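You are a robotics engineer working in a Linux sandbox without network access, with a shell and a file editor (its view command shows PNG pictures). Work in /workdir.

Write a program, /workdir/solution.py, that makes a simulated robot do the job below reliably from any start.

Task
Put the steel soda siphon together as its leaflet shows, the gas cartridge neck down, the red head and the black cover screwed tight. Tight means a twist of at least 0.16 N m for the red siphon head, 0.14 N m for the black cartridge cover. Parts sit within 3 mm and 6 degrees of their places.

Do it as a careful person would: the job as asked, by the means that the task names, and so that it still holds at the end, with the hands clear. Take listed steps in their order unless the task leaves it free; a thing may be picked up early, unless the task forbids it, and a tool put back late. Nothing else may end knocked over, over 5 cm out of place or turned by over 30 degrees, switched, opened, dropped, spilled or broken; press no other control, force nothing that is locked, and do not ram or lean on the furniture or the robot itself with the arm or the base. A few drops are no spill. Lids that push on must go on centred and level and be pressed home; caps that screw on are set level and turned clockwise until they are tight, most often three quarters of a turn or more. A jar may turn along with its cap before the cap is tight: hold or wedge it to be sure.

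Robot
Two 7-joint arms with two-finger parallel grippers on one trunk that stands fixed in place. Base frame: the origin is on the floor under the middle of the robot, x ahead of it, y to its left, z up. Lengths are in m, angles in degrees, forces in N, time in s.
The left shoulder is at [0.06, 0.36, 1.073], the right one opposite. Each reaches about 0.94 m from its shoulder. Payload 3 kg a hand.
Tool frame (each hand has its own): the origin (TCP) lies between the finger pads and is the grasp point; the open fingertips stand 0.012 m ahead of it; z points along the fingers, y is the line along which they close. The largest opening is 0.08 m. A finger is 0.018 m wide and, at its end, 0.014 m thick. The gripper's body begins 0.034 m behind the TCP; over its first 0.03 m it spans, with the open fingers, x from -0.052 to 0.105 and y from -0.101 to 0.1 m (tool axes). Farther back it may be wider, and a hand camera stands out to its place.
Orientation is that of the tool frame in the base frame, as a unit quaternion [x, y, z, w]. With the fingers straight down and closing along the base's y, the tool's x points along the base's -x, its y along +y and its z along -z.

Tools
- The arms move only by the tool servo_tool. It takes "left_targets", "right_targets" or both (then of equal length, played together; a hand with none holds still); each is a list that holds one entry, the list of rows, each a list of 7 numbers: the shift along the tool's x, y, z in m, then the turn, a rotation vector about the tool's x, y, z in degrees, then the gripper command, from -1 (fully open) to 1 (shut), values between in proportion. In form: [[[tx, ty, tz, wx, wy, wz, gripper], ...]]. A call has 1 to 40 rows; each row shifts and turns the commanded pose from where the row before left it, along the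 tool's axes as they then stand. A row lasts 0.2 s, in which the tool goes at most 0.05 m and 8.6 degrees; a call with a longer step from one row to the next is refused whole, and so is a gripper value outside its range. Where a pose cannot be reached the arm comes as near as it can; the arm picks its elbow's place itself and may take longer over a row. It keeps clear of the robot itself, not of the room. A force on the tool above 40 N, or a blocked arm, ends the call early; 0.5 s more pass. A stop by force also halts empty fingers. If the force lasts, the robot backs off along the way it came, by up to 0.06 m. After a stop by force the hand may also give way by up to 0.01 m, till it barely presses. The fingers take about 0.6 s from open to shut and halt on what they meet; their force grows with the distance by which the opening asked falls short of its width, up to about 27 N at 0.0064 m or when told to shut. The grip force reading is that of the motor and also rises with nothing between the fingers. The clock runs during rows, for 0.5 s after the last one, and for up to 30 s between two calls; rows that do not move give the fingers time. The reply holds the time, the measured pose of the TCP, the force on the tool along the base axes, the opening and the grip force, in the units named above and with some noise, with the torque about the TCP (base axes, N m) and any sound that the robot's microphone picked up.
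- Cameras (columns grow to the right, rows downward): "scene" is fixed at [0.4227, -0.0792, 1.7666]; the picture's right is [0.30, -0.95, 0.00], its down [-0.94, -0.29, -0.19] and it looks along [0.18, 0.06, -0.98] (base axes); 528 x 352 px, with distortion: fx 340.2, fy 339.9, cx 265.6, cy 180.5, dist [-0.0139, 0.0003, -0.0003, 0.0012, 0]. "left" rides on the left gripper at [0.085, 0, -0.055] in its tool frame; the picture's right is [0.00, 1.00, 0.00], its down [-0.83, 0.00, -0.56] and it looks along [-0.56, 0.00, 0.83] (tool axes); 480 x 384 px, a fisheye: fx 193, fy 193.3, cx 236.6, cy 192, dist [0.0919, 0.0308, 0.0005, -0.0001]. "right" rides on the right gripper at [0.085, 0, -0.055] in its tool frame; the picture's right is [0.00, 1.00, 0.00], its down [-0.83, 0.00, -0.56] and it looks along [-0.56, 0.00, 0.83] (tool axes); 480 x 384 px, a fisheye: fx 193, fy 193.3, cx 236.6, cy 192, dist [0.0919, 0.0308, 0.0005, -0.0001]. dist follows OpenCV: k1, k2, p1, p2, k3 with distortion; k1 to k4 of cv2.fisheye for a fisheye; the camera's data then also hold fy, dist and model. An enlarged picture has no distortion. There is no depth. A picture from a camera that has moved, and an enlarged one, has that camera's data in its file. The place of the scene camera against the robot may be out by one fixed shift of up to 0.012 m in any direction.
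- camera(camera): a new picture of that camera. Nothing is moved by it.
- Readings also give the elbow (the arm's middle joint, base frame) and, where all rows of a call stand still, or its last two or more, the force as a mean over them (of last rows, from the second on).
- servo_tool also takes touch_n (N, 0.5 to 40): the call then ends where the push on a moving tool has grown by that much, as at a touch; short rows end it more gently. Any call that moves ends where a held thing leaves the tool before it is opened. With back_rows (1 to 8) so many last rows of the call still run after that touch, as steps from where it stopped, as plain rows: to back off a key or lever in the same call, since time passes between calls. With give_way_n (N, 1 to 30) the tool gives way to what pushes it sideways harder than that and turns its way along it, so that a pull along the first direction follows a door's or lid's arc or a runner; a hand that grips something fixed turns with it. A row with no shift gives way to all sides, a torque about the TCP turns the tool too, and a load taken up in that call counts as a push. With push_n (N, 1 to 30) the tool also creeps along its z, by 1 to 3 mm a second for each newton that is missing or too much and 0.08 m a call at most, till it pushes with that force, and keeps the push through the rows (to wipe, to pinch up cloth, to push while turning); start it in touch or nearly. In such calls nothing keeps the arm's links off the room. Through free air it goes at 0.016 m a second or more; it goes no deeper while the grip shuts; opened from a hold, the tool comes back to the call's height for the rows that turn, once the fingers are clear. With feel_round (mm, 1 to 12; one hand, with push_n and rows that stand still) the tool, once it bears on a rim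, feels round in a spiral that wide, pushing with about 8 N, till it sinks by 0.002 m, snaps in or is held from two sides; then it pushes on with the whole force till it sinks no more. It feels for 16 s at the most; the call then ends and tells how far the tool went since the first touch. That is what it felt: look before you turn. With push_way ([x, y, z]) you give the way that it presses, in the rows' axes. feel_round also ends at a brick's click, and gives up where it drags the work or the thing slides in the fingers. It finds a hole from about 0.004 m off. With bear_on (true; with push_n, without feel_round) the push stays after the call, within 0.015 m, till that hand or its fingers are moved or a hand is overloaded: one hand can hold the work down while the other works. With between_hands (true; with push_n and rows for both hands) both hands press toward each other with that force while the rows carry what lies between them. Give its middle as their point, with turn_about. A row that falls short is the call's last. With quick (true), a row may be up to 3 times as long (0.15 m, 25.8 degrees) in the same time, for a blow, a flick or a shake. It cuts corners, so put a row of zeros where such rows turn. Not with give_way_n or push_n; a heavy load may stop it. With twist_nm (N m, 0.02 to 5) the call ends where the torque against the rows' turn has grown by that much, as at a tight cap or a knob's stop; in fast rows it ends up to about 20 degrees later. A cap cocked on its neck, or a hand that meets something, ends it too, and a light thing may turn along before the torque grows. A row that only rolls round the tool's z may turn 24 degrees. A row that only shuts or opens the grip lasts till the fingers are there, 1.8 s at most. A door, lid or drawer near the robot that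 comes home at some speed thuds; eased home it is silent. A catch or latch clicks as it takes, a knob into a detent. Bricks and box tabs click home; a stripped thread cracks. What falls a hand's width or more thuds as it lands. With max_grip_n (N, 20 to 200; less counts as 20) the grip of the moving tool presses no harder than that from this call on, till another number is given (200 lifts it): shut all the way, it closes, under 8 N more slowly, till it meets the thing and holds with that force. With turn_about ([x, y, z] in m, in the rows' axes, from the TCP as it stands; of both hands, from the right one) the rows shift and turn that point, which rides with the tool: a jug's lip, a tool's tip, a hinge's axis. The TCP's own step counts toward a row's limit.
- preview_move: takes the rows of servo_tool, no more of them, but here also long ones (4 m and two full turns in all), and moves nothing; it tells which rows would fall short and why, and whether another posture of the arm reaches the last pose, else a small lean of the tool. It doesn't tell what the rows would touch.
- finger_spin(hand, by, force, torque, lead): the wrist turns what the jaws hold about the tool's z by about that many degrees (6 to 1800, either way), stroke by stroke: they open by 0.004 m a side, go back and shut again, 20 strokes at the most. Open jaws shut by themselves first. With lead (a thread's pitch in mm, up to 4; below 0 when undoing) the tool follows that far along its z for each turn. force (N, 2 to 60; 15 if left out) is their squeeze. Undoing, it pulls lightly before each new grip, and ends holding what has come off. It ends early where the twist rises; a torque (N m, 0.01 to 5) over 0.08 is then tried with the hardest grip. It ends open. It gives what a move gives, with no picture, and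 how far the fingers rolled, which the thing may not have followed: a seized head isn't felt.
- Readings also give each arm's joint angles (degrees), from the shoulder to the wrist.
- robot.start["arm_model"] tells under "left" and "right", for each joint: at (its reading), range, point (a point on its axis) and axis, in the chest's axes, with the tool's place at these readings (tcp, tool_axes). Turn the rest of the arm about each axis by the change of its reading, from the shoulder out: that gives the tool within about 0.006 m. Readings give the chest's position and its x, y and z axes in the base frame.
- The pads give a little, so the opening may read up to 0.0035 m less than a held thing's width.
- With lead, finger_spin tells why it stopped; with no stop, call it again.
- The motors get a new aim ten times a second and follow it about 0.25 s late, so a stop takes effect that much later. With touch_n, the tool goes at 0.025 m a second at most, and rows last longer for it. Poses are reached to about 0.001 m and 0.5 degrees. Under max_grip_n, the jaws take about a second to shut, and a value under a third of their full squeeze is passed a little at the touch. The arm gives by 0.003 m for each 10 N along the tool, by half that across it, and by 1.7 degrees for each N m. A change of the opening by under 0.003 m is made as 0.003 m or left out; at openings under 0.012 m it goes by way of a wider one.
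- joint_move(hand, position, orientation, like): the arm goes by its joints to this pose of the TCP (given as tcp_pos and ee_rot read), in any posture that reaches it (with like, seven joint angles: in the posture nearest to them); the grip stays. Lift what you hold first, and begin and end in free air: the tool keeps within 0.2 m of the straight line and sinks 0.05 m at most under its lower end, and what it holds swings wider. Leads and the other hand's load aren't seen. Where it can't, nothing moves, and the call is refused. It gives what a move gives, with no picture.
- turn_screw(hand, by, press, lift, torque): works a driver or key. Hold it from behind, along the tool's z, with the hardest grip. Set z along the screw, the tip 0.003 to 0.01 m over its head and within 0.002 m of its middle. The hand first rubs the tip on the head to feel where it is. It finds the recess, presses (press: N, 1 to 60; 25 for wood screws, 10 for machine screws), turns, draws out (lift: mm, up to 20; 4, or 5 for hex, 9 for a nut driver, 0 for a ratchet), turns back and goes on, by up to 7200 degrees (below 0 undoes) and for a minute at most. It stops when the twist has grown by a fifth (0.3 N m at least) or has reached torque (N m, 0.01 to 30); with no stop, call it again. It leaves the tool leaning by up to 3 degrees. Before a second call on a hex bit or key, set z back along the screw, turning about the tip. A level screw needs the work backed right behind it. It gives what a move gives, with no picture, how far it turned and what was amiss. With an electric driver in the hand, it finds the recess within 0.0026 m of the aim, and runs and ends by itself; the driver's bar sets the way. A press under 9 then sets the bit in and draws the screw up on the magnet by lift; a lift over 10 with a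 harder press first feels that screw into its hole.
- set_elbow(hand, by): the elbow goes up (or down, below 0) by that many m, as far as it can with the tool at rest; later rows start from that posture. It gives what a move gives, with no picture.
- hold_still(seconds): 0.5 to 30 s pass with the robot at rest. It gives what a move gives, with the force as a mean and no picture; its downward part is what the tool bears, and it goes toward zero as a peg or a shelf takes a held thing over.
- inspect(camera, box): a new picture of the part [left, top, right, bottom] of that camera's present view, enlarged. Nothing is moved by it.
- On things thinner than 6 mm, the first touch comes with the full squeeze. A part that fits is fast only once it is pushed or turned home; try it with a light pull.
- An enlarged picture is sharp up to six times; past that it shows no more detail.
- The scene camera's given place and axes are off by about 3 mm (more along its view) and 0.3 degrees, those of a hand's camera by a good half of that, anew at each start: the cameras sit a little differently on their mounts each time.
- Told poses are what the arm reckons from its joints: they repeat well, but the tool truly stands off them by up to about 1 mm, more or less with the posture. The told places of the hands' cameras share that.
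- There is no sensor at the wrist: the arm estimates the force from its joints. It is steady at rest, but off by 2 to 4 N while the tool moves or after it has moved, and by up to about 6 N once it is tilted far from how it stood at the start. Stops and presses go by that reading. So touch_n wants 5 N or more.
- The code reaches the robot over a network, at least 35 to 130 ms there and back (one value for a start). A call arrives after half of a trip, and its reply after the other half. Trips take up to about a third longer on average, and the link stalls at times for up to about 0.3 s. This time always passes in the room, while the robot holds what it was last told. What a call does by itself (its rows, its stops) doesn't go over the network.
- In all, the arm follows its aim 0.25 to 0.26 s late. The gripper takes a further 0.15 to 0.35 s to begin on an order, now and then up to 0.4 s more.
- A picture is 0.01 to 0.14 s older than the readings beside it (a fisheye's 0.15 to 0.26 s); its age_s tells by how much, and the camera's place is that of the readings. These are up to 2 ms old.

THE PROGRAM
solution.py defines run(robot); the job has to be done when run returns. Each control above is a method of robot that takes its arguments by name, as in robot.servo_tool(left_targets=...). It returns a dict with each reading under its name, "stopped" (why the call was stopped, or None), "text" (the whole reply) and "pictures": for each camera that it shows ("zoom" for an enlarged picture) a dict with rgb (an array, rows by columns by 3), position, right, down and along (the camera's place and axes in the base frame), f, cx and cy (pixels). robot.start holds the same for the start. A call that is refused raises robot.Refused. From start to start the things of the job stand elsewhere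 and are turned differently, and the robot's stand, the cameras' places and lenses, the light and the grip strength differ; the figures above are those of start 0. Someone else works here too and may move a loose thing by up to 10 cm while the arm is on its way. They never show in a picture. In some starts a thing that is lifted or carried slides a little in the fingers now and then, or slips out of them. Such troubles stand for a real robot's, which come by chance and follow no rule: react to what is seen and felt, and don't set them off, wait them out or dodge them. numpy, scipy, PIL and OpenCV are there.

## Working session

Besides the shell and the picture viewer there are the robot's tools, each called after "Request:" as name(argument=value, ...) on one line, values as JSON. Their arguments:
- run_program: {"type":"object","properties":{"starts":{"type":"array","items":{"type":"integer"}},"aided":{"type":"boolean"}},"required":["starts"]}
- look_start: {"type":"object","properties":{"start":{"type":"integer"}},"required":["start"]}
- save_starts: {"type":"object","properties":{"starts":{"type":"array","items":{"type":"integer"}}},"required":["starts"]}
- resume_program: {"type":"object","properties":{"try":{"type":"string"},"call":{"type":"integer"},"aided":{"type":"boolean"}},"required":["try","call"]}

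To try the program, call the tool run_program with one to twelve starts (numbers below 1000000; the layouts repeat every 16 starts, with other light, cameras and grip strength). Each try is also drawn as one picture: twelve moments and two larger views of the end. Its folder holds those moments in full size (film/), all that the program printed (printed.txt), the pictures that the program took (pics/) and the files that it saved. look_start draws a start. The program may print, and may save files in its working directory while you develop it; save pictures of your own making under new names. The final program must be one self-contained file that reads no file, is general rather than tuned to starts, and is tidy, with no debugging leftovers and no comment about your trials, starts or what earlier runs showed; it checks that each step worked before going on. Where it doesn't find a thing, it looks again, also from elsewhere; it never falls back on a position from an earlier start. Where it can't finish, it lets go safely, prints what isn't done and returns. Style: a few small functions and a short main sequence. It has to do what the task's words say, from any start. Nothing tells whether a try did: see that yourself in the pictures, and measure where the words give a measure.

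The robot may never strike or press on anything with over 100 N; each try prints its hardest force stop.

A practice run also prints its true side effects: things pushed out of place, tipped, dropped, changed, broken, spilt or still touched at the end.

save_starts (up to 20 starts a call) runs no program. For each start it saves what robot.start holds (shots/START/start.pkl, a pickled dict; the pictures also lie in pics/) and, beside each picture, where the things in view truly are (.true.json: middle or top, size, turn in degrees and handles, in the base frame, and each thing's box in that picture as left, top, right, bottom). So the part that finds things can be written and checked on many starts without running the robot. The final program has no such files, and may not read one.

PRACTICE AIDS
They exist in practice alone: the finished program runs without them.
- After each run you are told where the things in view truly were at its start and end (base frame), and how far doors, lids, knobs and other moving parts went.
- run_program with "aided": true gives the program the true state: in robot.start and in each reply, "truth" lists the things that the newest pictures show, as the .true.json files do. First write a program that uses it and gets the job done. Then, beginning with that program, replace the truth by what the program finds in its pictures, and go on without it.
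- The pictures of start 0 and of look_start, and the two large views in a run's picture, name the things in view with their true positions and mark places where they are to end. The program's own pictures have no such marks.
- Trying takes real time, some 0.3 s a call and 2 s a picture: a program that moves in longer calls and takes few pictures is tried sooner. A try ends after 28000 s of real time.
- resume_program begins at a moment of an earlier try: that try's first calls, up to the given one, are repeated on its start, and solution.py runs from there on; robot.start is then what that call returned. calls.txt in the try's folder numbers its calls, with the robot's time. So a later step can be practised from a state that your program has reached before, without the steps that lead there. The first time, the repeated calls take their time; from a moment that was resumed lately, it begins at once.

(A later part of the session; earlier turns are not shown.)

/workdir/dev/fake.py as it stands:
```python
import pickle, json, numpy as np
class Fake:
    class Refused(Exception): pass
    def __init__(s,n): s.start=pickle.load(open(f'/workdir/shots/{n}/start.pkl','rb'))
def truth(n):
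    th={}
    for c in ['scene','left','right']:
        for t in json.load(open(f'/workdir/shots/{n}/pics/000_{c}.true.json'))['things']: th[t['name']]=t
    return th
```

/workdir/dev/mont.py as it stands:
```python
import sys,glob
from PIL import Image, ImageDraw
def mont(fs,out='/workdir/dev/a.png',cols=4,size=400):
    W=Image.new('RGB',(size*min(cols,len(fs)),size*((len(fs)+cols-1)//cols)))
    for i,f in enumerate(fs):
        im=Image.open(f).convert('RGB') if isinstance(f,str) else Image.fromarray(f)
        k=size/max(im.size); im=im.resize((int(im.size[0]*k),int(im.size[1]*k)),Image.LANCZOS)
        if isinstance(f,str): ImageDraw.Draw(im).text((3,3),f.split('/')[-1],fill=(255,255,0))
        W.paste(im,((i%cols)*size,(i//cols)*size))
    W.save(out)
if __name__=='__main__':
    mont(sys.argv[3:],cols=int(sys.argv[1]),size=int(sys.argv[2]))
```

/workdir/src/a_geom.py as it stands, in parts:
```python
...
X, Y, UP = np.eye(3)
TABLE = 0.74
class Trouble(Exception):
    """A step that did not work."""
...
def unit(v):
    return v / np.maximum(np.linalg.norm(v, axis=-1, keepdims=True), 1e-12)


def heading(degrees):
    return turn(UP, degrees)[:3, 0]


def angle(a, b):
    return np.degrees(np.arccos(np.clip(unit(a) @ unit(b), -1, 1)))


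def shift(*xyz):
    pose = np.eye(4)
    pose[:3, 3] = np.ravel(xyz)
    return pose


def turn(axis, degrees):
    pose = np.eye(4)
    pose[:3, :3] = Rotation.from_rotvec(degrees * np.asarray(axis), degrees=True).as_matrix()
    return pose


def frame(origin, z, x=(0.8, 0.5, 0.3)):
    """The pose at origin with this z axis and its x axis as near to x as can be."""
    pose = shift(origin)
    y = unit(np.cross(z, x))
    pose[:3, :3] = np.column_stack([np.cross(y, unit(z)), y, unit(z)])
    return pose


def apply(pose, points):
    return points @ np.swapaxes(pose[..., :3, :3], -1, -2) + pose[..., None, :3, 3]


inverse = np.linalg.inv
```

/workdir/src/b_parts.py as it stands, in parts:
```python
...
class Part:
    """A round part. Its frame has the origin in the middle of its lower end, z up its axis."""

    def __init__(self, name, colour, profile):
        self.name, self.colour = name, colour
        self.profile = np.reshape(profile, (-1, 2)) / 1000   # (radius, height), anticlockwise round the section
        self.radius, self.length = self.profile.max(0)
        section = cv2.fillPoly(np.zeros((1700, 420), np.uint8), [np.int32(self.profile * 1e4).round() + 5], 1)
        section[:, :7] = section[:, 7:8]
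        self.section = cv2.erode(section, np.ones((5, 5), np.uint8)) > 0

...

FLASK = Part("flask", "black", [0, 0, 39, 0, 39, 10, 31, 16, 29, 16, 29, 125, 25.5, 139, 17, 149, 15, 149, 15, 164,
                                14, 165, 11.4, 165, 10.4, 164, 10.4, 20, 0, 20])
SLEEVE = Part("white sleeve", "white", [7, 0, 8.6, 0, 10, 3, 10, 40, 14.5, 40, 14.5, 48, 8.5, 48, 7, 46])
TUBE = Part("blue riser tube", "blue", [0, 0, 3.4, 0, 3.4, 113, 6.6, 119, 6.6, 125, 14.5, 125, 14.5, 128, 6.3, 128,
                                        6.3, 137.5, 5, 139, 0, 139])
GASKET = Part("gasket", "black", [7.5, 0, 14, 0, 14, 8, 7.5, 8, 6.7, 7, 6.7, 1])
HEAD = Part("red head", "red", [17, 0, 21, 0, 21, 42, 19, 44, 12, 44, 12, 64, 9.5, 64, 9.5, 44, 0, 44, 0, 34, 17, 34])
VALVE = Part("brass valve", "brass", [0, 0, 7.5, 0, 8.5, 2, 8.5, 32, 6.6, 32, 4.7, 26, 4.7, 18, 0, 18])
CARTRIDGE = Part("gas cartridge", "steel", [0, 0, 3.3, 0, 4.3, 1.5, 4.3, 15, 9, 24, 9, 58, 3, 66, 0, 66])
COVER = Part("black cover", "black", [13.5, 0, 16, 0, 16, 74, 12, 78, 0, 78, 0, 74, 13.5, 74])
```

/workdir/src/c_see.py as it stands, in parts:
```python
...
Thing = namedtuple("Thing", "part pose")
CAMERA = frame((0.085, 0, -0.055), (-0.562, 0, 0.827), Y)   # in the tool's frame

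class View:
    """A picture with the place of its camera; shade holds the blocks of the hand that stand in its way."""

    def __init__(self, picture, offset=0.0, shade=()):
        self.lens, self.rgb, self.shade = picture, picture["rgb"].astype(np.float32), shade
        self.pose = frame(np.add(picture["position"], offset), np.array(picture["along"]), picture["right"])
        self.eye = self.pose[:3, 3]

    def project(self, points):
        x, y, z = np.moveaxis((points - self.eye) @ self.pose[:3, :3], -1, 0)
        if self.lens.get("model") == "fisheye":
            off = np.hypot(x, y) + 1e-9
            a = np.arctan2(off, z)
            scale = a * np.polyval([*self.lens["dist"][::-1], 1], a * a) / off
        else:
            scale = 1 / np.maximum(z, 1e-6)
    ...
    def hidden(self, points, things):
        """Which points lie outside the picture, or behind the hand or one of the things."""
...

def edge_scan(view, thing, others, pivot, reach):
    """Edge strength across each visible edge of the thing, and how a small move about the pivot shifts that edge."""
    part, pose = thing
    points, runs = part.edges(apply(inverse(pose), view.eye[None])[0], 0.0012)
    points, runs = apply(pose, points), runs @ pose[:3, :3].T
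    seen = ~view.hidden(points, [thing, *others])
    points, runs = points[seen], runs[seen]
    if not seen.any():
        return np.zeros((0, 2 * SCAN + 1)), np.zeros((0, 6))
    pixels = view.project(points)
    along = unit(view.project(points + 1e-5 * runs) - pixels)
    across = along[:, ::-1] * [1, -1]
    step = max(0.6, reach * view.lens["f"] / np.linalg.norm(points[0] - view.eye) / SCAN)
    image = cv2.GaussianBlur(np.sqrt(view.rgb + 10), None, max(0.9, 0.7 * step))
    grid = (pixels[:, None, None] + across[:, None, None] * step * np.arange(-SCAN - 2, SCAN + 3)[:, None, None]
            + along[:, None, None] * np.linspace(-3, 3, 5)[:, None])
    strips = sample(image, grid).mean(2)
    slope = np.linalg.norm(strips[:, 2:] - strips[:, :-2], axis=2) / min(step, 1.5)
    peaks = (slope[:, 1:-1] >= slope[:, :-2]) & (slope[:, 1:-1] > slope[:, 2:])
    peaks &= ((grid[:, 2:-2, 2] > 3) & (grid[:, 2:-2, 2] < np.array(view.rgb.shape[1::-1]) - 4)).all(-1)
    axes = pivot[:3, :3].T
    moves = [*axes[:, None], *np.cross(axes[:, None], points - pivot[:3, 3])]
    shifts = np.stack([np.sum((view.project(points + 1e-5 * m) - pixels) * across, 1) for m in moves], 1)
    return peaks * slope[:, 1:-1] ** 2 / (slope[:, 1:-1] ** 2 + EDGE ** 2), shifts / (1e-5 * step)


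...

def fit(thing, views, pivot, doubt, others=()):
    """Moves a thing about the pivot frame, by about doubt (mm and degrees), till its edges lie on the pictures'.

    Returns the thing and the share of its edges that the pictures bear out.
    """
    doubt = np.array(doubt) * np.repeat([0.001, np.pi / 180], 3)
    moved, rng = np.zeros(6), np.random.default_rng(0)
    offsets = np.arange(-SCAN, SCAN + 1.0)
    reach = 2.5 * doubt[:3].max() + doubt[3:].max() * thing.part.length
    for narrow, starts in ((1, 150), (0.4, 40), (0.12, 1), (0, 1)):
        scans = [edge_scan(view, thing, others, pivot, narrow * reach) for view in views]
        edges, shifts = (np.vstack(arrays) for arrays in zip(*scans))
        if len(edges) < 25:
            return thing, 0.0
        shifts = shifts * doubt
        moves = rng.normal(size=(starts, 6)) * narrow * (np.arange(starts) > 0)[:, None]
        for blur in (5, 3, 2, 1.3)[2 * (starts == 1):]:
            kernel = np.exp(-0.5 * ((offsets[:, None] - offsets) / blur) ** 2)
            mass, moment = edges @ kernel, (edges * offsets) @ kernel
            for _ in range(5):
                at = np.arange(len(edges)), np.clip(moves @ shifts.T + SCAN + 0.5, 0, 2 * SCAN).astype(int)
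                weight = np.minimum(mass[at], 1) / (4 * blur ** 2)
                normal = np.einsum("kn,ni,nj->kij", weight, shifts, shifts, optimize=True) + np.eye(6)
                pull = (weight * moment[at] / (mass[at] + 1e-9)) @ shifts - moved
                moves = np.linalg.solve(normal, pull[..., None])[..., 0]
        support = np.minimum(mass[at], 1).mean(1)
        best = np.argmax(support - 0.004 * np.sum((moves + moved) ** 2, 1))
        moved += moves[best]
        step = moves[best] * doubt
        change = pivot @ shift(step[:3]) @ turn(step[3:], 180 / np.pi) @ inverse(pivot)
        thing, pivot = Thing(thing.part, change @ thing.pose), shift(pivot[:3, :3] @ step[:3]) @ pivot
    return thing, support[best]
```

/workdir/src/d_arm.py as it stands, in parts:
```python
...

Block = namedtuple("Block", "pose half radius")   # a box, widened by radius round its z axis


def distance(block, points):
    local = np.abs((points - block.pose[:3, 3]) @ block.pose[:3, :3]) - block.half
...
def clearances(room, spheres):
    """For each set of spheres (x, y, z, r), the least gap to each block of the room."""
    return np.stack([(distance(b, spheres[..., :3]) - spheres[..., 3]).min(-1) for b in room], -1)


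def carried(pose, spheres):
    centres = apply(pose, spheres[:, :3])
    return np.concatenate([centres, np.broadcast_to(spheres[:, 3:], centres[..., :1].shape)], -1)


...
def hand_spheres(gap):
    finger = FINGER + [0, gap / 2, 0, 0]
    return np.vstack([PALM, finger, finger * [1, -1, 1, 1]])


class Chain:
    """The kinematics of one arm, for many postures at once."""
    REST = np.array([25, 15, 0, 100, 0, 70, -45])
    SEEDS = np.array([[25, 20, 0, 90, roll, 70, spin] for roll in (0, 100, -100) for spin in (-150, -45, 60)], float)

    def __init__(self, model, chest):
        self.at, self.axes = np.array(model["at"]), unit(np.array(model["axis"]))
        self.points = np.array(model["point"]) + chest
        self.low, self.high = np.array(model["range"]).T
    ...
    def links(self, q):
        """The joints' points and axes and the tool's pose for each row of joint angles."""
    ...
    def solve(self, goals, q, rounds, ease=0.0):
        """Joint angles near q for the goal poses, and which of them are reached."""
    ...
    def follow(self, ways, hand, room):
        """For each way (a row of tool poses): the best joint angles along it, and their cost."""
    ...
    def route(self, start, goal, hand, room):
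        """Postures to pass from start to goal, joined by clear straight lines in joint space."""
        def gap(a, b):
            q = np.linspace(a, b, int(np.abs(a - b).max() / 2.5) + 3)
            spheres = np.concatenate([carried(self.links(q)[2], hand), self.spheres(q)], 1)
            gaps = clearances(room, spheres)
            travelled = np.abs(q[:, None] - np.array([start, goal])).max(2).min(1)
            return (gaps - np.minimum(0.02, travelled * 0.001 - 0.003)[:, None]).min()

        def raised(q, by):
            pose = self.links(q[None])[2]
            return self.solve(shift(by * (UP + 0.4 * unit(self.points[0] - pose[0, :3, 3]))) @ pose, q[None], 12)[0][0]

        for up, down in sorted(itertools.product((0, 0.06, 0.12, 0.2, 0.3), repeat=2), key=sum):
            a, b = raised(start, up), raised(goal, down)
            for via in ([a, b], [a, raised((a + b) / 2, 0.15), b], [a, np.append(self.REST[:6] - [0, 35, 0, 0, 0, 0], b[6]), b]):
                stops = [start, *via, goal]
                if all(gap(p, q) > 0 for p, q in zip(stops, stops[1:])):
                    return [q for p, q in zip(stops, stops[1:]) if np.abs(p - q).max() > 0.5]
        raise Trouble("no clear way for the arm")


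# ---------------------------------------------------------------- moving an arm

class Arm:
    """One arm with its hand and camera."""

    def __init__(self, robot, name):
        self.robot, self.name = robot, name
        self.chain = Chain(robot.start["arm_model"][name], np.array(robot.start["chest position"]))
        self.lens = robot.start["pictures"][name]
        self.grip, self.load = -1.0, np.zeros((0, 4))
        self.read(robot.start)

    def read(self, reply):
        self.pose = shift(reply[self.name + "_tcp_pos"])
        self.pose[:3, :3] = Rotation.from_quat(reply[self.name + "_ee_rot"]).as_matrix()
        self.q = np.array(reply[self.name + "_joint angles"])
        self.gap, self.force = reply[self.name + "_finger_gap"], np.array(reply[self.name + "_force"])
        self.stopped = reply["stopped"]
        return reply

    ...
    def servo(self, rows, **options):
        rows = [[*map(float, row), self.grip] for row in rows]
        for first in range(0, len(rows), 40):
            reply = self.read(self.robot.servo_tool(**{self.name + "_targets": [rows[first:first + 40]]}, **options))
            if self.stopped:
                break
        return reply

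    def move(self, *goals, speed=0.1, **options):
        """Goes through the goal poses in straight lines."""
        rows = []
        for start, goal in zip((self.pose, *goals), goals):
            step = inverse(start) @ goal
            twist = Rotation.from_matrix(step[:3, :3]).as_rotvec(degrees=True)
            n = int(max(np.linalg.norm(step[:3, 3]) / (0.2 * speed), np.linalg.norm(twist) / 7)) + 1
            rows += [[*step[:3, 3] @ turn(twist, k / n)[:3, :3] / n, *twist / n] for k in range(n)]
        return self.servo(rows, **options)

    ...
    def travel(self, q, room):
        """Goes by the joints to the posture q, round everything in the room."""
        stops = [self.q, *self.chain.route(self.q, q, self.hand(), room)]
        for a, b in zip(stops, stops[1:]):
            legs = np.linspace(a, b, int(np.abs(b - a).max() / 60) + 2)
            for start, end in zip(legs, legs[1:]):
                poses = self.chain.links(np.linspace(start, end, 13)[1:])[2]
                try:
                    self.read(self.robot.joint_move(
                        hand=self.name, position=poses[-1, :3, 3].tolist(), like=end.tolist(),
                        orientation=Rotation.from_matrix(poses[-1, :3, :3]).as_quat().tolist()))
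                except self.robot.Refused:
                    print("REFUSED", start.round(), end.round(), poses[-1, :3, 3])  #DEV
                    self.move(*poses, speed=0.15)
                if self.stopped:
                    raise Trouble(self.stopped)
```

View /workdir/dev/a.png

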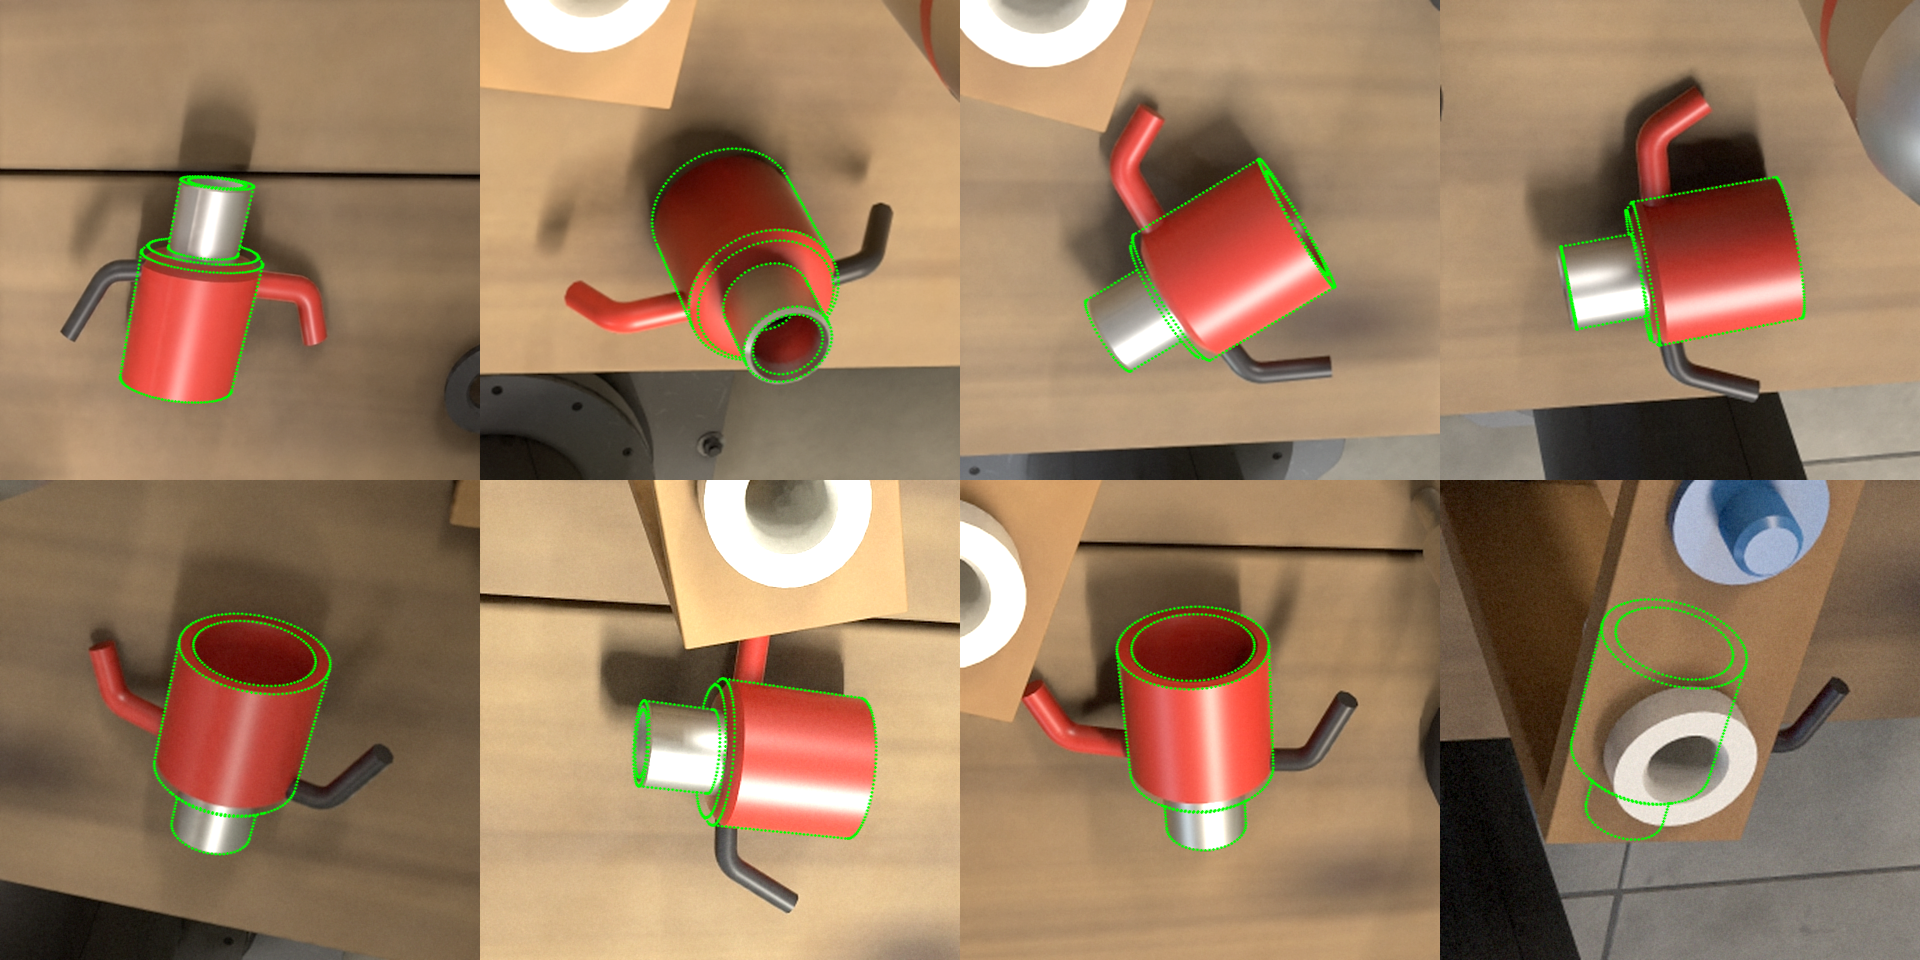

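```bash
cd /workdir; python3 - <<'E'
import re
s=open('src/b_parts.py').read()
s=s.replace('''    def __init__(self, name, colour, profile):
        self.name, self.colour = name, colour
''','''    def __init__(self, name, colour, profile, seat=0, floor=0, width=0, tight=0.0):
        self.name, self.colour = name, colour
        self.seat = seat / 1000      # height of its place over the flask's foot
        self.floor = floor / 1000    # the fingers stay above this height on the part
        self.width = width / 1000    # what the jaws then hold
        self.tight = tight           # the twist that it is screwed on with
''')
s=s.replace('''        section = cv2.fillPoly(''','''        walls = [(max(r0, r1), z1) for (r0, z0), (r1, z1) in zip(self.profile, self.profile[1:]) if z1 > z0]
        self.hull = [(r, z) for r, z in walls if not any(wide >= r and high > z for wide, high in walls)]
        section = cv2.fillPoly(''')
s=s[:s.index('FLASK = Part')]+'''FLASK = Part("flask", "black", [0, 0, 39, 0, 39, 10, 31, 16, 29, 16, 29, 125, 25.5, 139, 17, 149, 15, 149, 15, 164,
                                14, 165, 11.4, 165, 10.4, 164, 10.4, 20, 0, 20])
SLEEVE = Part("white sleeve", "white", [7, 0, 8.6, 0, 10, 3, 10, 40, 14.5, 40, 14.5, 48, 8.5, 48, 7, 46],
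              seat=125, floor=41.5, width=29)
TUBE = Part("blue riser tube", "blue", [0, 0, 3.4, 0, 3.4, 113, 6.6, 119, 6.6, 125, 14.5, 125, 14.5, 128, 6.3, 128,
                                        6.3, 137.5, 5, 139, 0, 139], seat=48, floor=129.5, width=12.6)
GASKET = Part("gasket", "black", [7.5, 0, 14.5, 0, 14.5, 8, 7.5, 8, 6.7, 7, 6.7, 1], seat=176, floor=1.5, width=29)
HEAD = Part("red head", "red", [17, 0, 21, 0, 21, 39, 17, 42, 12, 42, 12, 64, 9.5, 64, 9.5, 44, 0, 44, 0, 34, 17, 34],
            seat=150, floor=44.5, width=24, tight=0.16)
HEAD.hull.append((0.05, 0.039))   # the spout and the lever
VALVE = Part("brass valve", "brass", [0, 0, 7.5, 0, 8.5, 2, 8.5, 32, 6.6, 32, 4.7, 26, 4.7, 18, 0, 18],
             seat=192, floor=24, width=17)
CARTRIDGE = Part("gas cartridge", "steel", [0, 0, 3.3, 0, 4.3, 1.5, 4.3, 15, 9, 24, 9, 58, 3, 66, 0, 66],
                 seat=210, floor=38, width=18)
COVER = Part("black cover", "black", [13.5, 0, 16, 0, 16, 74, 12, 78, 0, 78, 0, 74, 13.5, 74],
             seat=202, floor=50, width=32, tight=0.14)
ORDER = [SLEEVE, TUBE, GASKET, HEAD, VALVE, CARTRIDGE, COVER]


class Fingers:
    """The sharp edges of the wide open fingers, in the tool's frame."""
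    length = 0.02
    LINES = np.array([[9, 49.1, -4.5, 9, 49.1, 7.5], [9, 54.2, -4.5, 9, 54.2, 7.5], [9, 41.5, 9.5, 9, 48, 9.5],
                      [9, 41, -5.4, 9, 47, -5.4], [-9, 41, -5.4, -9, 47, -5.4]]) / 1000

    def contains(self, points):
        return np.zeros(points.shape[:-1], bool)

    def edges(self, eye, spacing):
        starts, ends = np.hsplit(np.vstack([self.LINES, self.LINES * [1, -1, 1, 1, -1, 1]]), 2)
        return np.linspace(starts, ends, 12).reshape(-1, 3), np.tile(unit(ends - starts), (12, 1))
'''
open('src/b_parts.py','w').write(s)

s=open('src/c_see.py').read()
s=s.replace('''    """A picture with the place of its camera; shade holds the blocks of the hand that stand in its way."""

    def __init__(self, picture, offset=0.0, shade=()):
        self.lens, self.rgb, self.shade = picture, picture["rgb"].astype(np.float32), shade
        self.pose = frame(np.add(picture["position"], offset), np.array(picture["along"]), picture["right"])
        self.eye = self.pose[:3, 3]
''','''    """A picture of a hand's camera, which sits off its told place by offset; the fingers stood gap apart."""

    def __init__(self, picture, offset=(0, 0, 0), gap=None):
        self.lens, self.rgb = picture, picture["rgb"].astype(np.float32)
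        self.tool = frame(picture["position"], np.array(picture["along"]), picture["right"]) @ inverse(CAMERA)
        self.pose = self.tool @ shift(offset) @ CAMERA
        self.eye = self.pose[:3, 3]
        self.shade = [] if gap is None else [Block(self.tool @ shift(0, 0, -0.073), (0.023, 0.104, 0.04), 0)] + [
            Block(self.tool @ shift(0, side * (gap / 2 + y), z), half, 0) for side in (1, -1)
            for y, z, half in ((0.007, 0.003, (0.0095, 0.0075, 0.009)), (0.025, -0.02, (0.011, 0.017, 0.015)))]
''')
s=s.replace('CAMERA = frame(','Block = namedtuple("Block", "pose half radius")   # a box, widened by radius round its z axis\nCAMERA = frame(')
s=s.replace('''def fit(thing, views, pivot, doubt, others=()):
    """Moves a thing about the pivot frame, by about doubt (mm and degrees), till its edges lie on the pictures'.

    Returns the thing and the share of its edges that the pictures bear out.
    """''','''def fit(view, things, pivot, doubt, others=()):
    """Moves things as one about the pivot frame, by about doubt (mm and degrees), till their edges meet the picture's.

    Returns the things and the share of their edges that the picture bears out.
    """''')
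s=s.replace("doubt[3:].max() * thing.part.length","doubt[3:].max() * things[0].part.length")
s=s.replace("scans = [edge_scan(view, thing, others, pivot, narrow * reach) for view in views]","scans = [edge_scan(view, thing, [*things, *others], pivot, narrow * reach) for thing in things]")
s=s.replace("return thing, 0.0","return things, 0.0")
s=s.replace("thing, pivot = Thing(thing.part, change @ thing.pose), shift(pivot[:3, :3] @ step[:3]) @ pivot\n    return thing, support[best]","things, pivot = [Thing(part, change @ pose) for part, pose in things], pivot @ shift(step[:3])\n    return things, support[best]")
s=s.replace("def edge_scan(view, thing, others, pivot, reach):","def edge_scan(view, thing, solids, pivot, reach):").replace("view.hidden(points, [thing, *others])","view.hidden(points, solids)")
open('src/c_see.py','w').write(s)

s=open('src/d_arm.py').read()
s=s.replace('''Block = namedtuple("Block", "pose half radius")   # a box, widened by radius round its z axis


''','''def hull(things):
    return [Block(pose @ shift(0, 0, z / 2), (0, 0, z / 2), r) for part, pose in things for r, z in part.hull]


''')
s=s.replace('''        def gap(a, b):
            q = np.linspace(a, b, int(np.abs(a - b).max() / 2.5) + 3)
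            spheres = np.concatenate([carried(self.links(q)[2], hand), self.spheres(q)], 1)
            gaps = clearances(room, spheres)
            travelled = np.abs(q[:, None] - np.array([start, goal])).max(2).min(1)
            return (gaps - np.minimum(0.02, travelled * 0.001 - 0.003)[:, None]).min()
''','''        def gaps(q):
            return clearances(room, np.concatenate([carried(self.links(q)[2], hand), self.spheres(q)], 1))

        def clear(a, b):
            q = np.linspace(a, b, int(np.abs(a - b).max() / 2.5) + 3)
            wanted = np.minimum(at_ends, 0) - 0.003 + 0.0005 * np.abs(q[:, None] - ends).max(2, keepdims=True)
            return (gaps(q) > np.minimum(wanted.min(1), 0.02)).all()
''')
s=s.replace('''        for up, down in sorted(''','''        ends = np.array([start, goal])
        at_ends = gaps(ends)
        for up, down in sorted(''')
s=s.replace("if all(gap(p, q) > 0 for p, q in zip(stops, stops[1:])):","if all(map(clear, stops, stops[1:])):")
s=s[:s.index('# ---------------------------------------------------------------- moving an arm')]
open('src/d_arm.py','w').write(s.rstrip()+'\n')
E
cat > src/e_move.py <<'E'


# ---------------------------------------------------------------- one arm

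class Arm:
    """One arm with its hand and camera."""

    def __init__(self, robot, name):
        self.robot, self.name = robot, name
        self.chain = Chain(robot.start["arm_model"][name], np.array(robot.start["chest position"]))
        self.lens = View(robot.start["pictures"][name])
        self.grip, self.held, self.offset = -1.0, None, np.zeros(3)   # held: a thing in the tool's frame
        self.read(robot.start)
        rest = frame((0.42, -0.44 * self.chain.inward, 1.14), -UP, -X)
        self.rest = self.chain.solve(rest[None], self.q[None], 30, 0.4)[0][0]

    def read(self, reply):
        self.pose = shift(reply[self.name + "_tcp_pos"])
        self.pose[:3, :3] = Rotation.from_quat(reply[self.name + "_ee_rot"]).as_matrix()
        self.q = np.array(reply[self.name + "_joint angles"])
        self.gap, self.stopped = reply[self.name + "_finger_gap"], reply["stopped"]
        self.reply = reply  #DEV
        return reply

    def spheres(self):
        return np.vstack([hand_spheres(self.gap)] + ([load_spheres(self.held)] if self.held else []))

    def blocks(self, q):
        """This arm in posture q, as an obstacle to the other."""
        hand = Block(self.chain.links(q[None])[2][0] @ shift(0, 0, -0.06), (0, 0, 0.075), 0.115)
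        return [hand] + [Block(shift(s[:3]), (0, 0, s[3]), s[3]) for s in self.chain.spheres(q[None])[0]]

    def servo(self, rows, **options):
        rows = [[*map(float, row), self.grip] for row in rows]
        for first in range(0, len(rows), 40):
            reply = self.read(self.robot.servo_tool(**{self.name + "_targets": [rows[first:first + 40]]}, **options))
            if self.stopped:
                break
        return reply

    def move(self, *goals, speed=0.1, **options):
        """Goes through the goal poses in straight lines."""
        rows = []
        for start, goal in zip((self.pose, *goals), goals):
            step = inverse(start) @ goal
            twist = Rotation.from_matrix(step[:3, :3]).as_rotvec(degrees=True)
            n = int(max(np.linalg.norm(step[:3, 3]) / (0.2 * speed), np.linalg.norm(twist) / 7)) + 1
            rows += [[*step[:3, 3] @ turn(twist, k / n)[:3, :3] / n, *twist / n] for k in range(n)]
        self.servo(rows, **options)
        if self.stopped and not options:
            raise Trouble(self.stopped)

    def jaws(self, gap, **options):
        self.grip = float(np.clip(1 - gap / 0.04, -1, 1))
        self.servo([[0] * 6], **options)

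    def travel(self, q, room):
        """Goes by the joints to the posture q, round everything in the room."""
        stops = [self.q, *self.chain.route(self.q, q, self.spheres(), room)]
        for a, b in zip(stops, stops[1:]):
            legs = np.linspace(a, b, int(np.abs(b - a).max() / 60) + 2)
            for start, end in zip(legs, legs[1:]):
                poses = self.chain.links(np.linspace(start, end, 13)[1:])[2]
                try:
                    self.read(self.robot.joint_move(
                        hand=self.name, position=poses[-1, :3, 3].tolist(), like=end.tolist(),
                        orientation=Rotation.from_matrix(poses[-1, :3, :3]).as_quat().tolist()))
                except self.robot.Refused:
                    print("REFUSED", start.round(), end.round(), poses[-1, :3, 3])  #DEV
                    self.move(*poses)
                if self.stopped:
                    raise Trouble(self.stopped)

    def look(self, points, margin=0.012):
        """An enlarged picture of the points and what is near them."""
        self.read(self.robot.hold_still(seconds=0.5))
        near = points[:, None] + margin * np.vstack([np.eye(3), -np.eye(3)])
        pixels = self.lens.project(apply(self.lens.tool @ inverse(self.pose), near.reshape(-1, 3)))
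        middle = np.clip((pixels.min(0) + pixels.max(0)) / 2, 30, (450, 354))
        half = np.clip(np.ptp(pixels, axis=0).max() / 2, 25, 125)
        box = np.clip([middle - half, middle + half], 0, (480, 384)).astype(int).ravel().tolist()
        return View(self.robot.inspect(camera=self.name, box=box)["pictures"]["zoom"], self.offset, self.gap)

    def calibrate(self):
        """Finds how the camera sits on the hand from a picture of the open fingers."""
        view = self.look(apply(self.pose, Fingers().edges(None, None)[0]), 0.005)
        view.shade = []
        (fingers,), support = fit(view, [Thing(Fingers(), view.tool)], view.tool, (2, 2, 2, 0.01, 0.01, 0.01))
        self.offset -= (inverse(view.tool) @ fingers.pose)[:3, 3]
        print("calibrated", self.name, self.offset * 1000, round(support, 2))  #DEV
E
python3 - <<'E'
s=open('/workdir/src/d_arm.py').read()
s=s.replace('''class Chain:''','''def load_spheres(thing):
    return np.vstack([carried(thing.pose, np.array([[0, 0, h, r] for h in np.linspace(0.3 * r, z - 0.3 * r, int(z / r) + 1)]))
                      for r, z in thing.part.hull])


class Chain:''')
open('/workdir/src/d_arm.py','w').write(s)
E
cat > src/g_job.py <<'E'


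# ---------------------------------------------------------------- planning

BACK = 0.06                                 # how far before a grasp the hand stops to look
WRIST = np.array([[0, 0, -0.25, 0.075]])
SPINS = np.array([turn(UP, degrees) for degrees in range(0, 360, 15)])


def opening(part):
    return part.width + 0.018


def grasp(part, lean):
    """The tool's pose in the part's frame, when it leans that far from the part's axis."""
    half_pad = 0.009 * np.abs(heading(lean)).sum()
    return shift(0, 0, part.floor + half_pad) @ turn(Y, 180 - lean) @ shift(0, 0, -0.0035)


def lifted(poses, spheres, ceiling):
    """The tool poses, raised till hand and wrist are clear above the ceiling."""
    balls = carried(poses, np.vstack([spheres, WRIST]))
    out = poses.copy()
    out[..., 2, 3] += np.maximum(ceiling + 0.025 - (balls[..., 2] - balls[..., 3]).min(-1), 0)
    return out


def visits(poses, held, ceiling):
    """For each grasp pose: the way that the empty hand comes down to it and that the loaded hand goes up."""
    hand, hover = hand_spheres(opening(held.part)), poses @ shift(0, 0, -BACK)
    empty, loaded = lifted(hover, hand, ceiling), lifted(poses, np.vstack([hand, load_spheres(held)]), ceiling)
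    return np.stack([empty, (empty + hover) / 2, hover, poses, (poses + loaded) / 2, loaded], 1)


def best_visit(arm, poses, held, room, ceiling, loaded_first=False):
    """The cost, the way and the first posture of the best visit to one of these grasp poses."""
    ways = visits(poses, held, ceiling)[:, ::-1 if loaded_first else 1]
    paths, costs = arm.chain.follow(ways, hand_spheres(opening(held.part)), room)
    costs += 0.6 * (1 + poses[:, 2, 2])
    best = costs.argmin()
    return costs[best], ways[best], paths[best, 0]


def outline(things):
    return np.vstack([apply(pose, np.array([[x * r, y * r, z] for r, top in part.hull[:1] + [(part.radius, part.length)]
                                            for x, y in ((1, 0), (0, 1), (-1, 0), (0, -1)) for z in (0, top)]))
                      for part, pose in things])


def middle(thing):
    return apply(thing.pose, np.array([[0, 0, thing.part.length / 2]]))[0]


# ---------------------------------------------------------------- the job

class Job:
    def __init__(self, robot):
        self.robot = robot
        self.arms = [Arm(robot, "left"), Arm(robot, "right")]
        self.loose, self.stack, self.fixtures = {}, [], []

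    def things(self, but=None):
        return self.stack + [thing for part, thing in self.loose.items() if part is not but]

    def ceiling(self):
        return max([0.91] + [outline([thing])[:, 2].max() for thing in self.things()])

    def room(self, arm, but=None):
        other = self.arms[arm is self.arms[0]]
        return self.fixtures + hull(self.things(but)) + other.blocks(other.rest)

    def seat(self, part):
        return self.stack[0].pose @ shift(0, 0, part.seat)

    def rise(self, arm):
        high = lifted(arm.pose, arm.spheres(), self.ceiling())
        if high[2, 3] - arm.pose[2, 3] > 0.01:
            arm.move(high, speed=0.08)

    def travel(self, arm, q):
        """Takes the arm up and over everything on the table to the posture q."""
        other = self.arms[arm is self.arms[0]]
        self.rise(arm)
        layer = Block(shift(0.9, 0, 0), (0.44, 0.6, self.ceiling() - 0.01), 0)
        arm.travel(q, self.fixtures + [layer] + other.blocks(other.q))

    def park(self, *arms):
        for arm in arms:
            if np.abs(arm.q - arm.rest).max() > 12:
                self.travel(arm, arm.rest)

    def use(self, arm, q):
        self.park(self.arms[arm is self.arms[0]])
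        self.travel(arm, q)

    def plan(self, thing, goal):
        """The arm, its grasp and its way to the thing, such that it can also set the thing at the goal."""
        options = []
        for arm, lean in itertools.product(self.arms, range(-105, 106, 15)):
            held, room = Thing(thing.part, inverse(grasp(thing.part, lean))), self.room(arm, thing.part)
            cost, way, q = best_visit(arm, thing.pose @ SPINS @ inverse(held.pose), held, room, self.ceiling())
            if cost < min([np.inf] + [option[0] for option in options]):
                cost += best_visit(arm, goal @ SPINS @ inverse(held.pose), held, room, self.ceiling(), True)[0]
                options.append((cost, arm, held, way, q))
        cost, *best = min(options, key=lambda option: option[0], default=[np.inf])
        if cost == np.inf:
            raise Trouble("no way to take it")
        print("plan", thing.part.name, best[0].name, "lean", round(angle(best[1].pose[:3, 2], -UP)), "cost", round(cost, 2))  #DEV
        return best

    def pick(self, part):
        thing = self.loose[part]
        arm, held, way, q = self.plan(thing, self.seat(part))
        self.use(arm, q)
        arm.jaws(opening(part))
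        arm.move(way[2], speed=0.08)
        view = arm.look(outline([thing]))
        tilts = (0.5, 0.5, 0.01) if abs(thing.pose[2, 2]) > 0.7 else (0.5, 0.5, 6)
        (seen,), support = fit(view, [thing], shift(middle(thing)), (4, 4, 0.7, *tilts), self.things(part))
        if support < 0.3:
            raise Trouble("it is not where it was")
        pose = arm.pose @ inverse(view.tool) @ seen.pose @ inverse(thing.pose) @ way[3]
        pose[2, 3] = way[3][2, 3]
        arm.move(pose @ shift(0, 0, -0.035), pose, speed=0.025, touch_n=8)
        print("  at grasp", (arm.pose - pose)[:3, 3] * 1000, arm.stopped)  #DEV
        arm.jaws(0)
        print("  gap", arm.gap, arm.reply[arm.name + "_gripper_force"])  #DEV
        arm.held = held
        del self.loose[part]
        arm.move(shift(0.02 * UP) @ arm.pose, speed=0.04)
        self.rise(arm)
        return arm

    def see_load(self, arm):
        thing = Thing(arm.held.part, arm.pose @ arm.held.pose)
        view = arm.look(outline([thing]), 0.006)
        (seen,), support = fit(view, [Thing(thing.part, view.tool @ arm.held.pose)], view.tool, (2.5, 0.4, 2.5, 1, 4, 1))
        if support < 0.3:
            raise Trouble("it does not sit in the hand as it should")
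        arm.held = Thing(thing.part, inverse(view.tool) @ seen.pose)

    def top(self):
        return max(part.seat + part.length for part, pose in self.stack)

    def see_stack(self, arm, depth, doubt):
        foot = self.stack[0].pose
        heights = np.outer([self.top() - depth, self.top()], UP)
        view = arm.look(apply(foot, heights), 0.022 + 0.003 * doubt)
        load = [Thing(arm.held.part, view.tool @ arm.held.pose)] if arm.held else []
        seen, support = fit(view, self.stack, shift(foot[:3, 3]), (doubt, doubt, 0.5, 0.01, 0.01, 0.01), load)
        if support < 0.3:
            raise Trouble("the siphon is not where it was")
        self.stack = seen
        return view

    def aligned(self, arm, goal):
        """The tool pose nearest to the present one that has the held part's axis and lower end at the goal."""
        now = arm.pose @ arm.held.pose
        return frame(goal[:3, 3], goal[:3, 2], now[:3, 0]) @ inverse(arm.held.pose)

    def place(self, arm):
        part = arm.held.part
        self.see_load(arm)
        cost, way, q = best_visit(arm, self.seat(part) @ SPINS @ inverse(arm.held.pose), arm.held, self.room(arm),
                                  self.ceiling(), True)
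        if cost == np.inf:
            raise Trouble("no way to its place")
        self.travel(arm, q)
        self.see_stack(arm, 0.1, 4)
        above = shift(0, 0, self.top() - part.seat + 0.012)
        arm.move(self.aligned(arm, self.seat(part) @ above), speed=0.05)
        self.see_load(arm)
        view = self.see_stack(arm, 0.01, 1.5)
        drift = arm.pose @ inverse(view.tool)
        pose = self.aligned(arm, drift @ self.seat(part))
        print("  correction", (above @ pose - arm.pose)[:3, 3] * 1000, round(angle(pose[:3, 2], arm.pose[:3, 2]), 1))  #DEV
        arm.move(above @ shift(-0.005 * UP) @ pose, shift(-0.004 * UP) @ pose, speed=0.02, touch_n=7)
        print("  seated", (arm.pose - pose)[:3, 3] * 1000, arm.stopped, arm.reply[arm.name + "_force"])  #DEV
        arm.jaws(opening(part))
        arm.held = None
        self.stack.append(Thing(part, self.seat(part)))
        arm.move(arm.pose @ shift(0, 0, -BACK), speed=0.05)
        self.see_stack(arm, 0.03, 1.5)
E
cat > dev/aided.py <<'E'


# ---------------- DEV helpers
import pickle, time
np.set_printoptions(suppress=True,precision=2,linewidth=200)
NAMES={'steel siphon flask':FLASK,'white level sleeve':SLEEVE,'blue riser tube':TUBE,'siphon gasket':GASKET,'brass gas valve':VALVE,'gas cartridge':CARTRIDGE,'red siphon head':HEAD,'black cartridge cover':COVER}
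def true_thing(t):
    part=NAMES[t['name']]; c=np.array(t['centre'])
    if t['tilt']<45: return Thing(part,shift(c-UP*part.length/2))
    a=heading(t['yaw']-90*(part is HEAD)); return Thing(part,frame(c-a*part.length/2,a,UP))
def true_fixtures(T):
    fx=[Block(shift(0.9,0,0.64),(0.44,0.7,0.1),0)]
    P=lambda n:shift(np.array(T[n]['centre'])*[1,1,0]+TABLE*UP)@turn(UP,T[n]['yaw'])
    if 'tube holder' in T: fx+=[Block(P('tube holder'),(0.021,0.056,0.14),0),Block(P('tube holder'),(0.04,0.065,0.012),0)]
    if 'baking tray' in T: fx+=[Block(P('baking tray'),(0.065,0.135,0.035),0)]
    if 'cartridge holder' in T: fx+=[Block(P('cartridge holder'),(0.025,0.025,0.026),0)]
    if 'soda siphon leaflet' in T: fx+=[Block(P('soda siphon leaflet')@shift(0,-0.0965,0)@turn(X,-25)@shift(0,0.05,0.15),(0.21,0.05,0.15),0)]
    return fx
def true_world(job,T):
    job.fixtures=true_fixtures(T)
    for n,p in NAMES.items():
        if n in T and p is not FLASK and p not in [t.part for t in job.stack]: job.loose[p]=true_thing(T[n])
    if not job.stack: job.stack=[true_thing(T['steel siphon flask'])]
LOG=[]
_fit=fit
def fit(view,things,pivot,doubt,others=()):
    out,q=_fit(view,things,pivot,doubt,others)
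    name=lambda ts:[(getattr(t.part,'name','fingers'),t.pose) for t in ts]
    LOG.append(dict(pic=view.lens,offset=(inverse(view.tool)@view.pose@inverse(CAMERA))[:3,3],shade=[tuple(b) for b in view.shade],things=name(things),pivot=pivot,doubt=doubt,others=name(others),out=name(out),support=q))
    c=inverse(pivot)@out[0].pose@inverse(things[0].pose)@pivot
    print(f"    fit#{len(LOG)-1} {name(things)[-1][0]} x{len(things)} q={q:.2f}",np.round(c[:3,3]*1000,1),np.round(Rotation.from_matrix(c[:3,:3]).as_rotvec(degrees=True),1))
    return out,q
def dump(): pickle.dump(LOG,open('log.pkl','wb'))
E
cat > dev/vis.py <<'E'
import sys,pickle,glob,time,re,os; sys.path[:0]=['/workdir/dev']
from mont import mont
for f in sorted(glob.glob('/workdir/src/[a-g]_*.py')): exec(compile(open(f).read(),f,'exec'))
_plain=fit
exec(compile(open('/workdir/dev/aided.py').read(),'aided','exec')); fit=_plain
BY={p.name:p for p in NAMES.values()}; BY['fingers']=Fingers()
def draw(view,things,others=(),gain=1.3):
    im=(255*np.clip(view.rgb/255*gain,0,1)**0.8).astype(np.uint8).copy()
    for th in things:
        P,_=th.part.edges(apply(inverse(th.pose),view.eye[None])[0],0.0012); P=apply(th.pose,P); P=P[~view.hidden(P,[*things,*others])]
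        for u in view.project(P): cv2.circle(im,(int(u[0]*16),int(u[1]*16)),12,(0,255,0),-1,cv2.LINE_AA,4)
    return im
centre=middle
def loadpic(f):
    import json; from PIL import Image
    d=json.load(open(f.replace('.png','.json'))); d['rgb']=np.array(Image.open(f).convert('RGB')); return d
def entry(e):
    v=View(e['pic'],e['offset']); v.shade=[Block(*b) for b in e['shade']]; T=lambda k:[Thing(BY[n],p) for n,p in e[k]]
    return v,T('things'),T('out'),T('others')
def runlog(r): return pickle.load(open(glob.glob(f'/workdir/runs/{r}*/log.pkl')[0],'rb'))
E
cat > dev/showfits.py <<'E'
from vis import *
L=runlog(sys.argv[1]); idx=[int(a) for a in sys.argv[2:]] or range(len(L)); ims=[]
for i in idx:
    v,th,out,oth=entry(L[i]); im=draw(v,out,oth); cv2.putText(im,f"{i} q={L[i]['support']:.2f}",(5,25),0,0.8,(255,255,0),2); ims.append(im)
n=len(ims); mont(ims,cols=4 if n<=12 else 6,size=480 if n<=8 else 400 if n<=12 else 320)
E
cat > dev/t4.py <<'E'
from vis import *
from fake import Fake,truth
import io,contextlib
for n in map(int,sys.argv[1:]):
    job=Job(Fake(n)); T=truth(n); true_world(job,T); t=time.time(); line=''
    for part in ORDER:
        if part not in job.loose: line+=f' {part.name[-4:]}:unseen'; job.stack.append(Thing(part,job.seat(part))); continue
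        o=io.StringIO()
        try:
            with contextlib.redirect_stdout(o): job.plan(job.loose[part],job.seat(part))
            w=o.getvalue().split(); line+=f' {part.name[-4:]}:{w[-5][0]}{w[-3]}/{w[-1]}'
        except Trouble as e: line+=f' {part.name[-4:]}:NONE'
        del job.loose[part]; job.stack.append(Thing(part,job.seat(part)))
    print(n,line,round(time.time()-t),flush=True)
E
cd dev; export OMP_NUM_THREADS=1 OPENBLAS_NUM_THREADS=1; (python3 t4.py 0 1 2 3 4 5 6 7 > /tmp/a.txt 2>&1 &  python3 t4.py 8 9 10 11 12 13 14 15 > /tmp/b.txt 2>&1; wait); cat /tmp/a.txt /tmp/b.txt
```

```text
0  eeve:l15/1.41 tube:l15/1.64 sket:r15/2.08 head:r90/2.82 alve:l15/1.13 idge:l15/0.26 over:NONE 17
1  eeve:l15/1.64 tube:l15/1.66 sket:l0/2.69 head:l30/1.0 alve:l15/1.0 idge:NONE over:NONE 16
2  eeve:l0/1.41 tube:l15/1.59 sket:NONE head:r75/1.86 alve:l15/1.02 idge:NONE over:NONE 14
3  eeve:l0/1.44 tube:l15/1.59 sket:r15/2.07 head:r75/1.9 alve:NONE idge:r30/0.77 over:l45/2.77 15
4  eeve:r15/1.46 tube:r15/1.67 sket:r15/2.16 head:l75/2.86 alve:NONE idge:r15/0.29 over:NONE 17
5  eeve:l15/0.83 tube:l15/1.01 sket:r0/4.26 head:l45/1.63 alve:r15/1.27 idge:r15/0.35 over:NONE 15
6  eeve:l0/1.37 tube:l15/1.57 sket:l15/2.77 head:r45/3.98 alve:r15/1.43 idge:l15/1.0 over:NONE 15
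7  eeve:r15/1.4 tube:l15/1.58 sket:r15/2.18 head:l45/1.8 alve:NONE idge:r0/0.23 over:NONE 19
8  eeve:r30/1.59 tube:r30/1.79 sket:r15/2.6 head:r45/2.2 alve:r15/1.09 idge:r15/0.35 over:r45/2.15 20
9  eeve:l15/0.98 tube:l30/1.18 sket:r15/2.14 head:r15/0.98 alve:r15/1.14 idge:r15/0.42 over:NONE 17
10  eeve:l0/0.74 tube:l15/1.02 sket:l30/2.18 head:r60/2.11 alve:l30/1.69 idge:l45/1.97 over:NONE 16
11  eeve:r15/1.61 tube:l30/1.8 sket:NONE head:r90/3.4 alve:r15/1.03 idge:r15/0.28 over:NONE 17
12  eeve:l15/1.5 tube:l15/1.72 sket:r30/2.93 head:l75/2.09 alve:r30/1.58 idge:l15/0.26 over:l45/1.7 17
13  eeve:l15/1.47 tube:l15/1.68 sket:r15/2.24 head:NONE alve:r15/1.55 idge:r15/0.25 over:NONE 16
14  eeve:l15/1.52 tube:l15/1.57 sket:l15/2.11 head:l45/1.61 alve:r15/1.12 idge:l15/0.43 over:r45/2.9 20
15  eeve:l15/1.37 tube:l15/1.57 sket:r15/2.17 head:r90/2.36 alve:l30/2.04 idge:l15/0.49 over:r75/1.86 17
```

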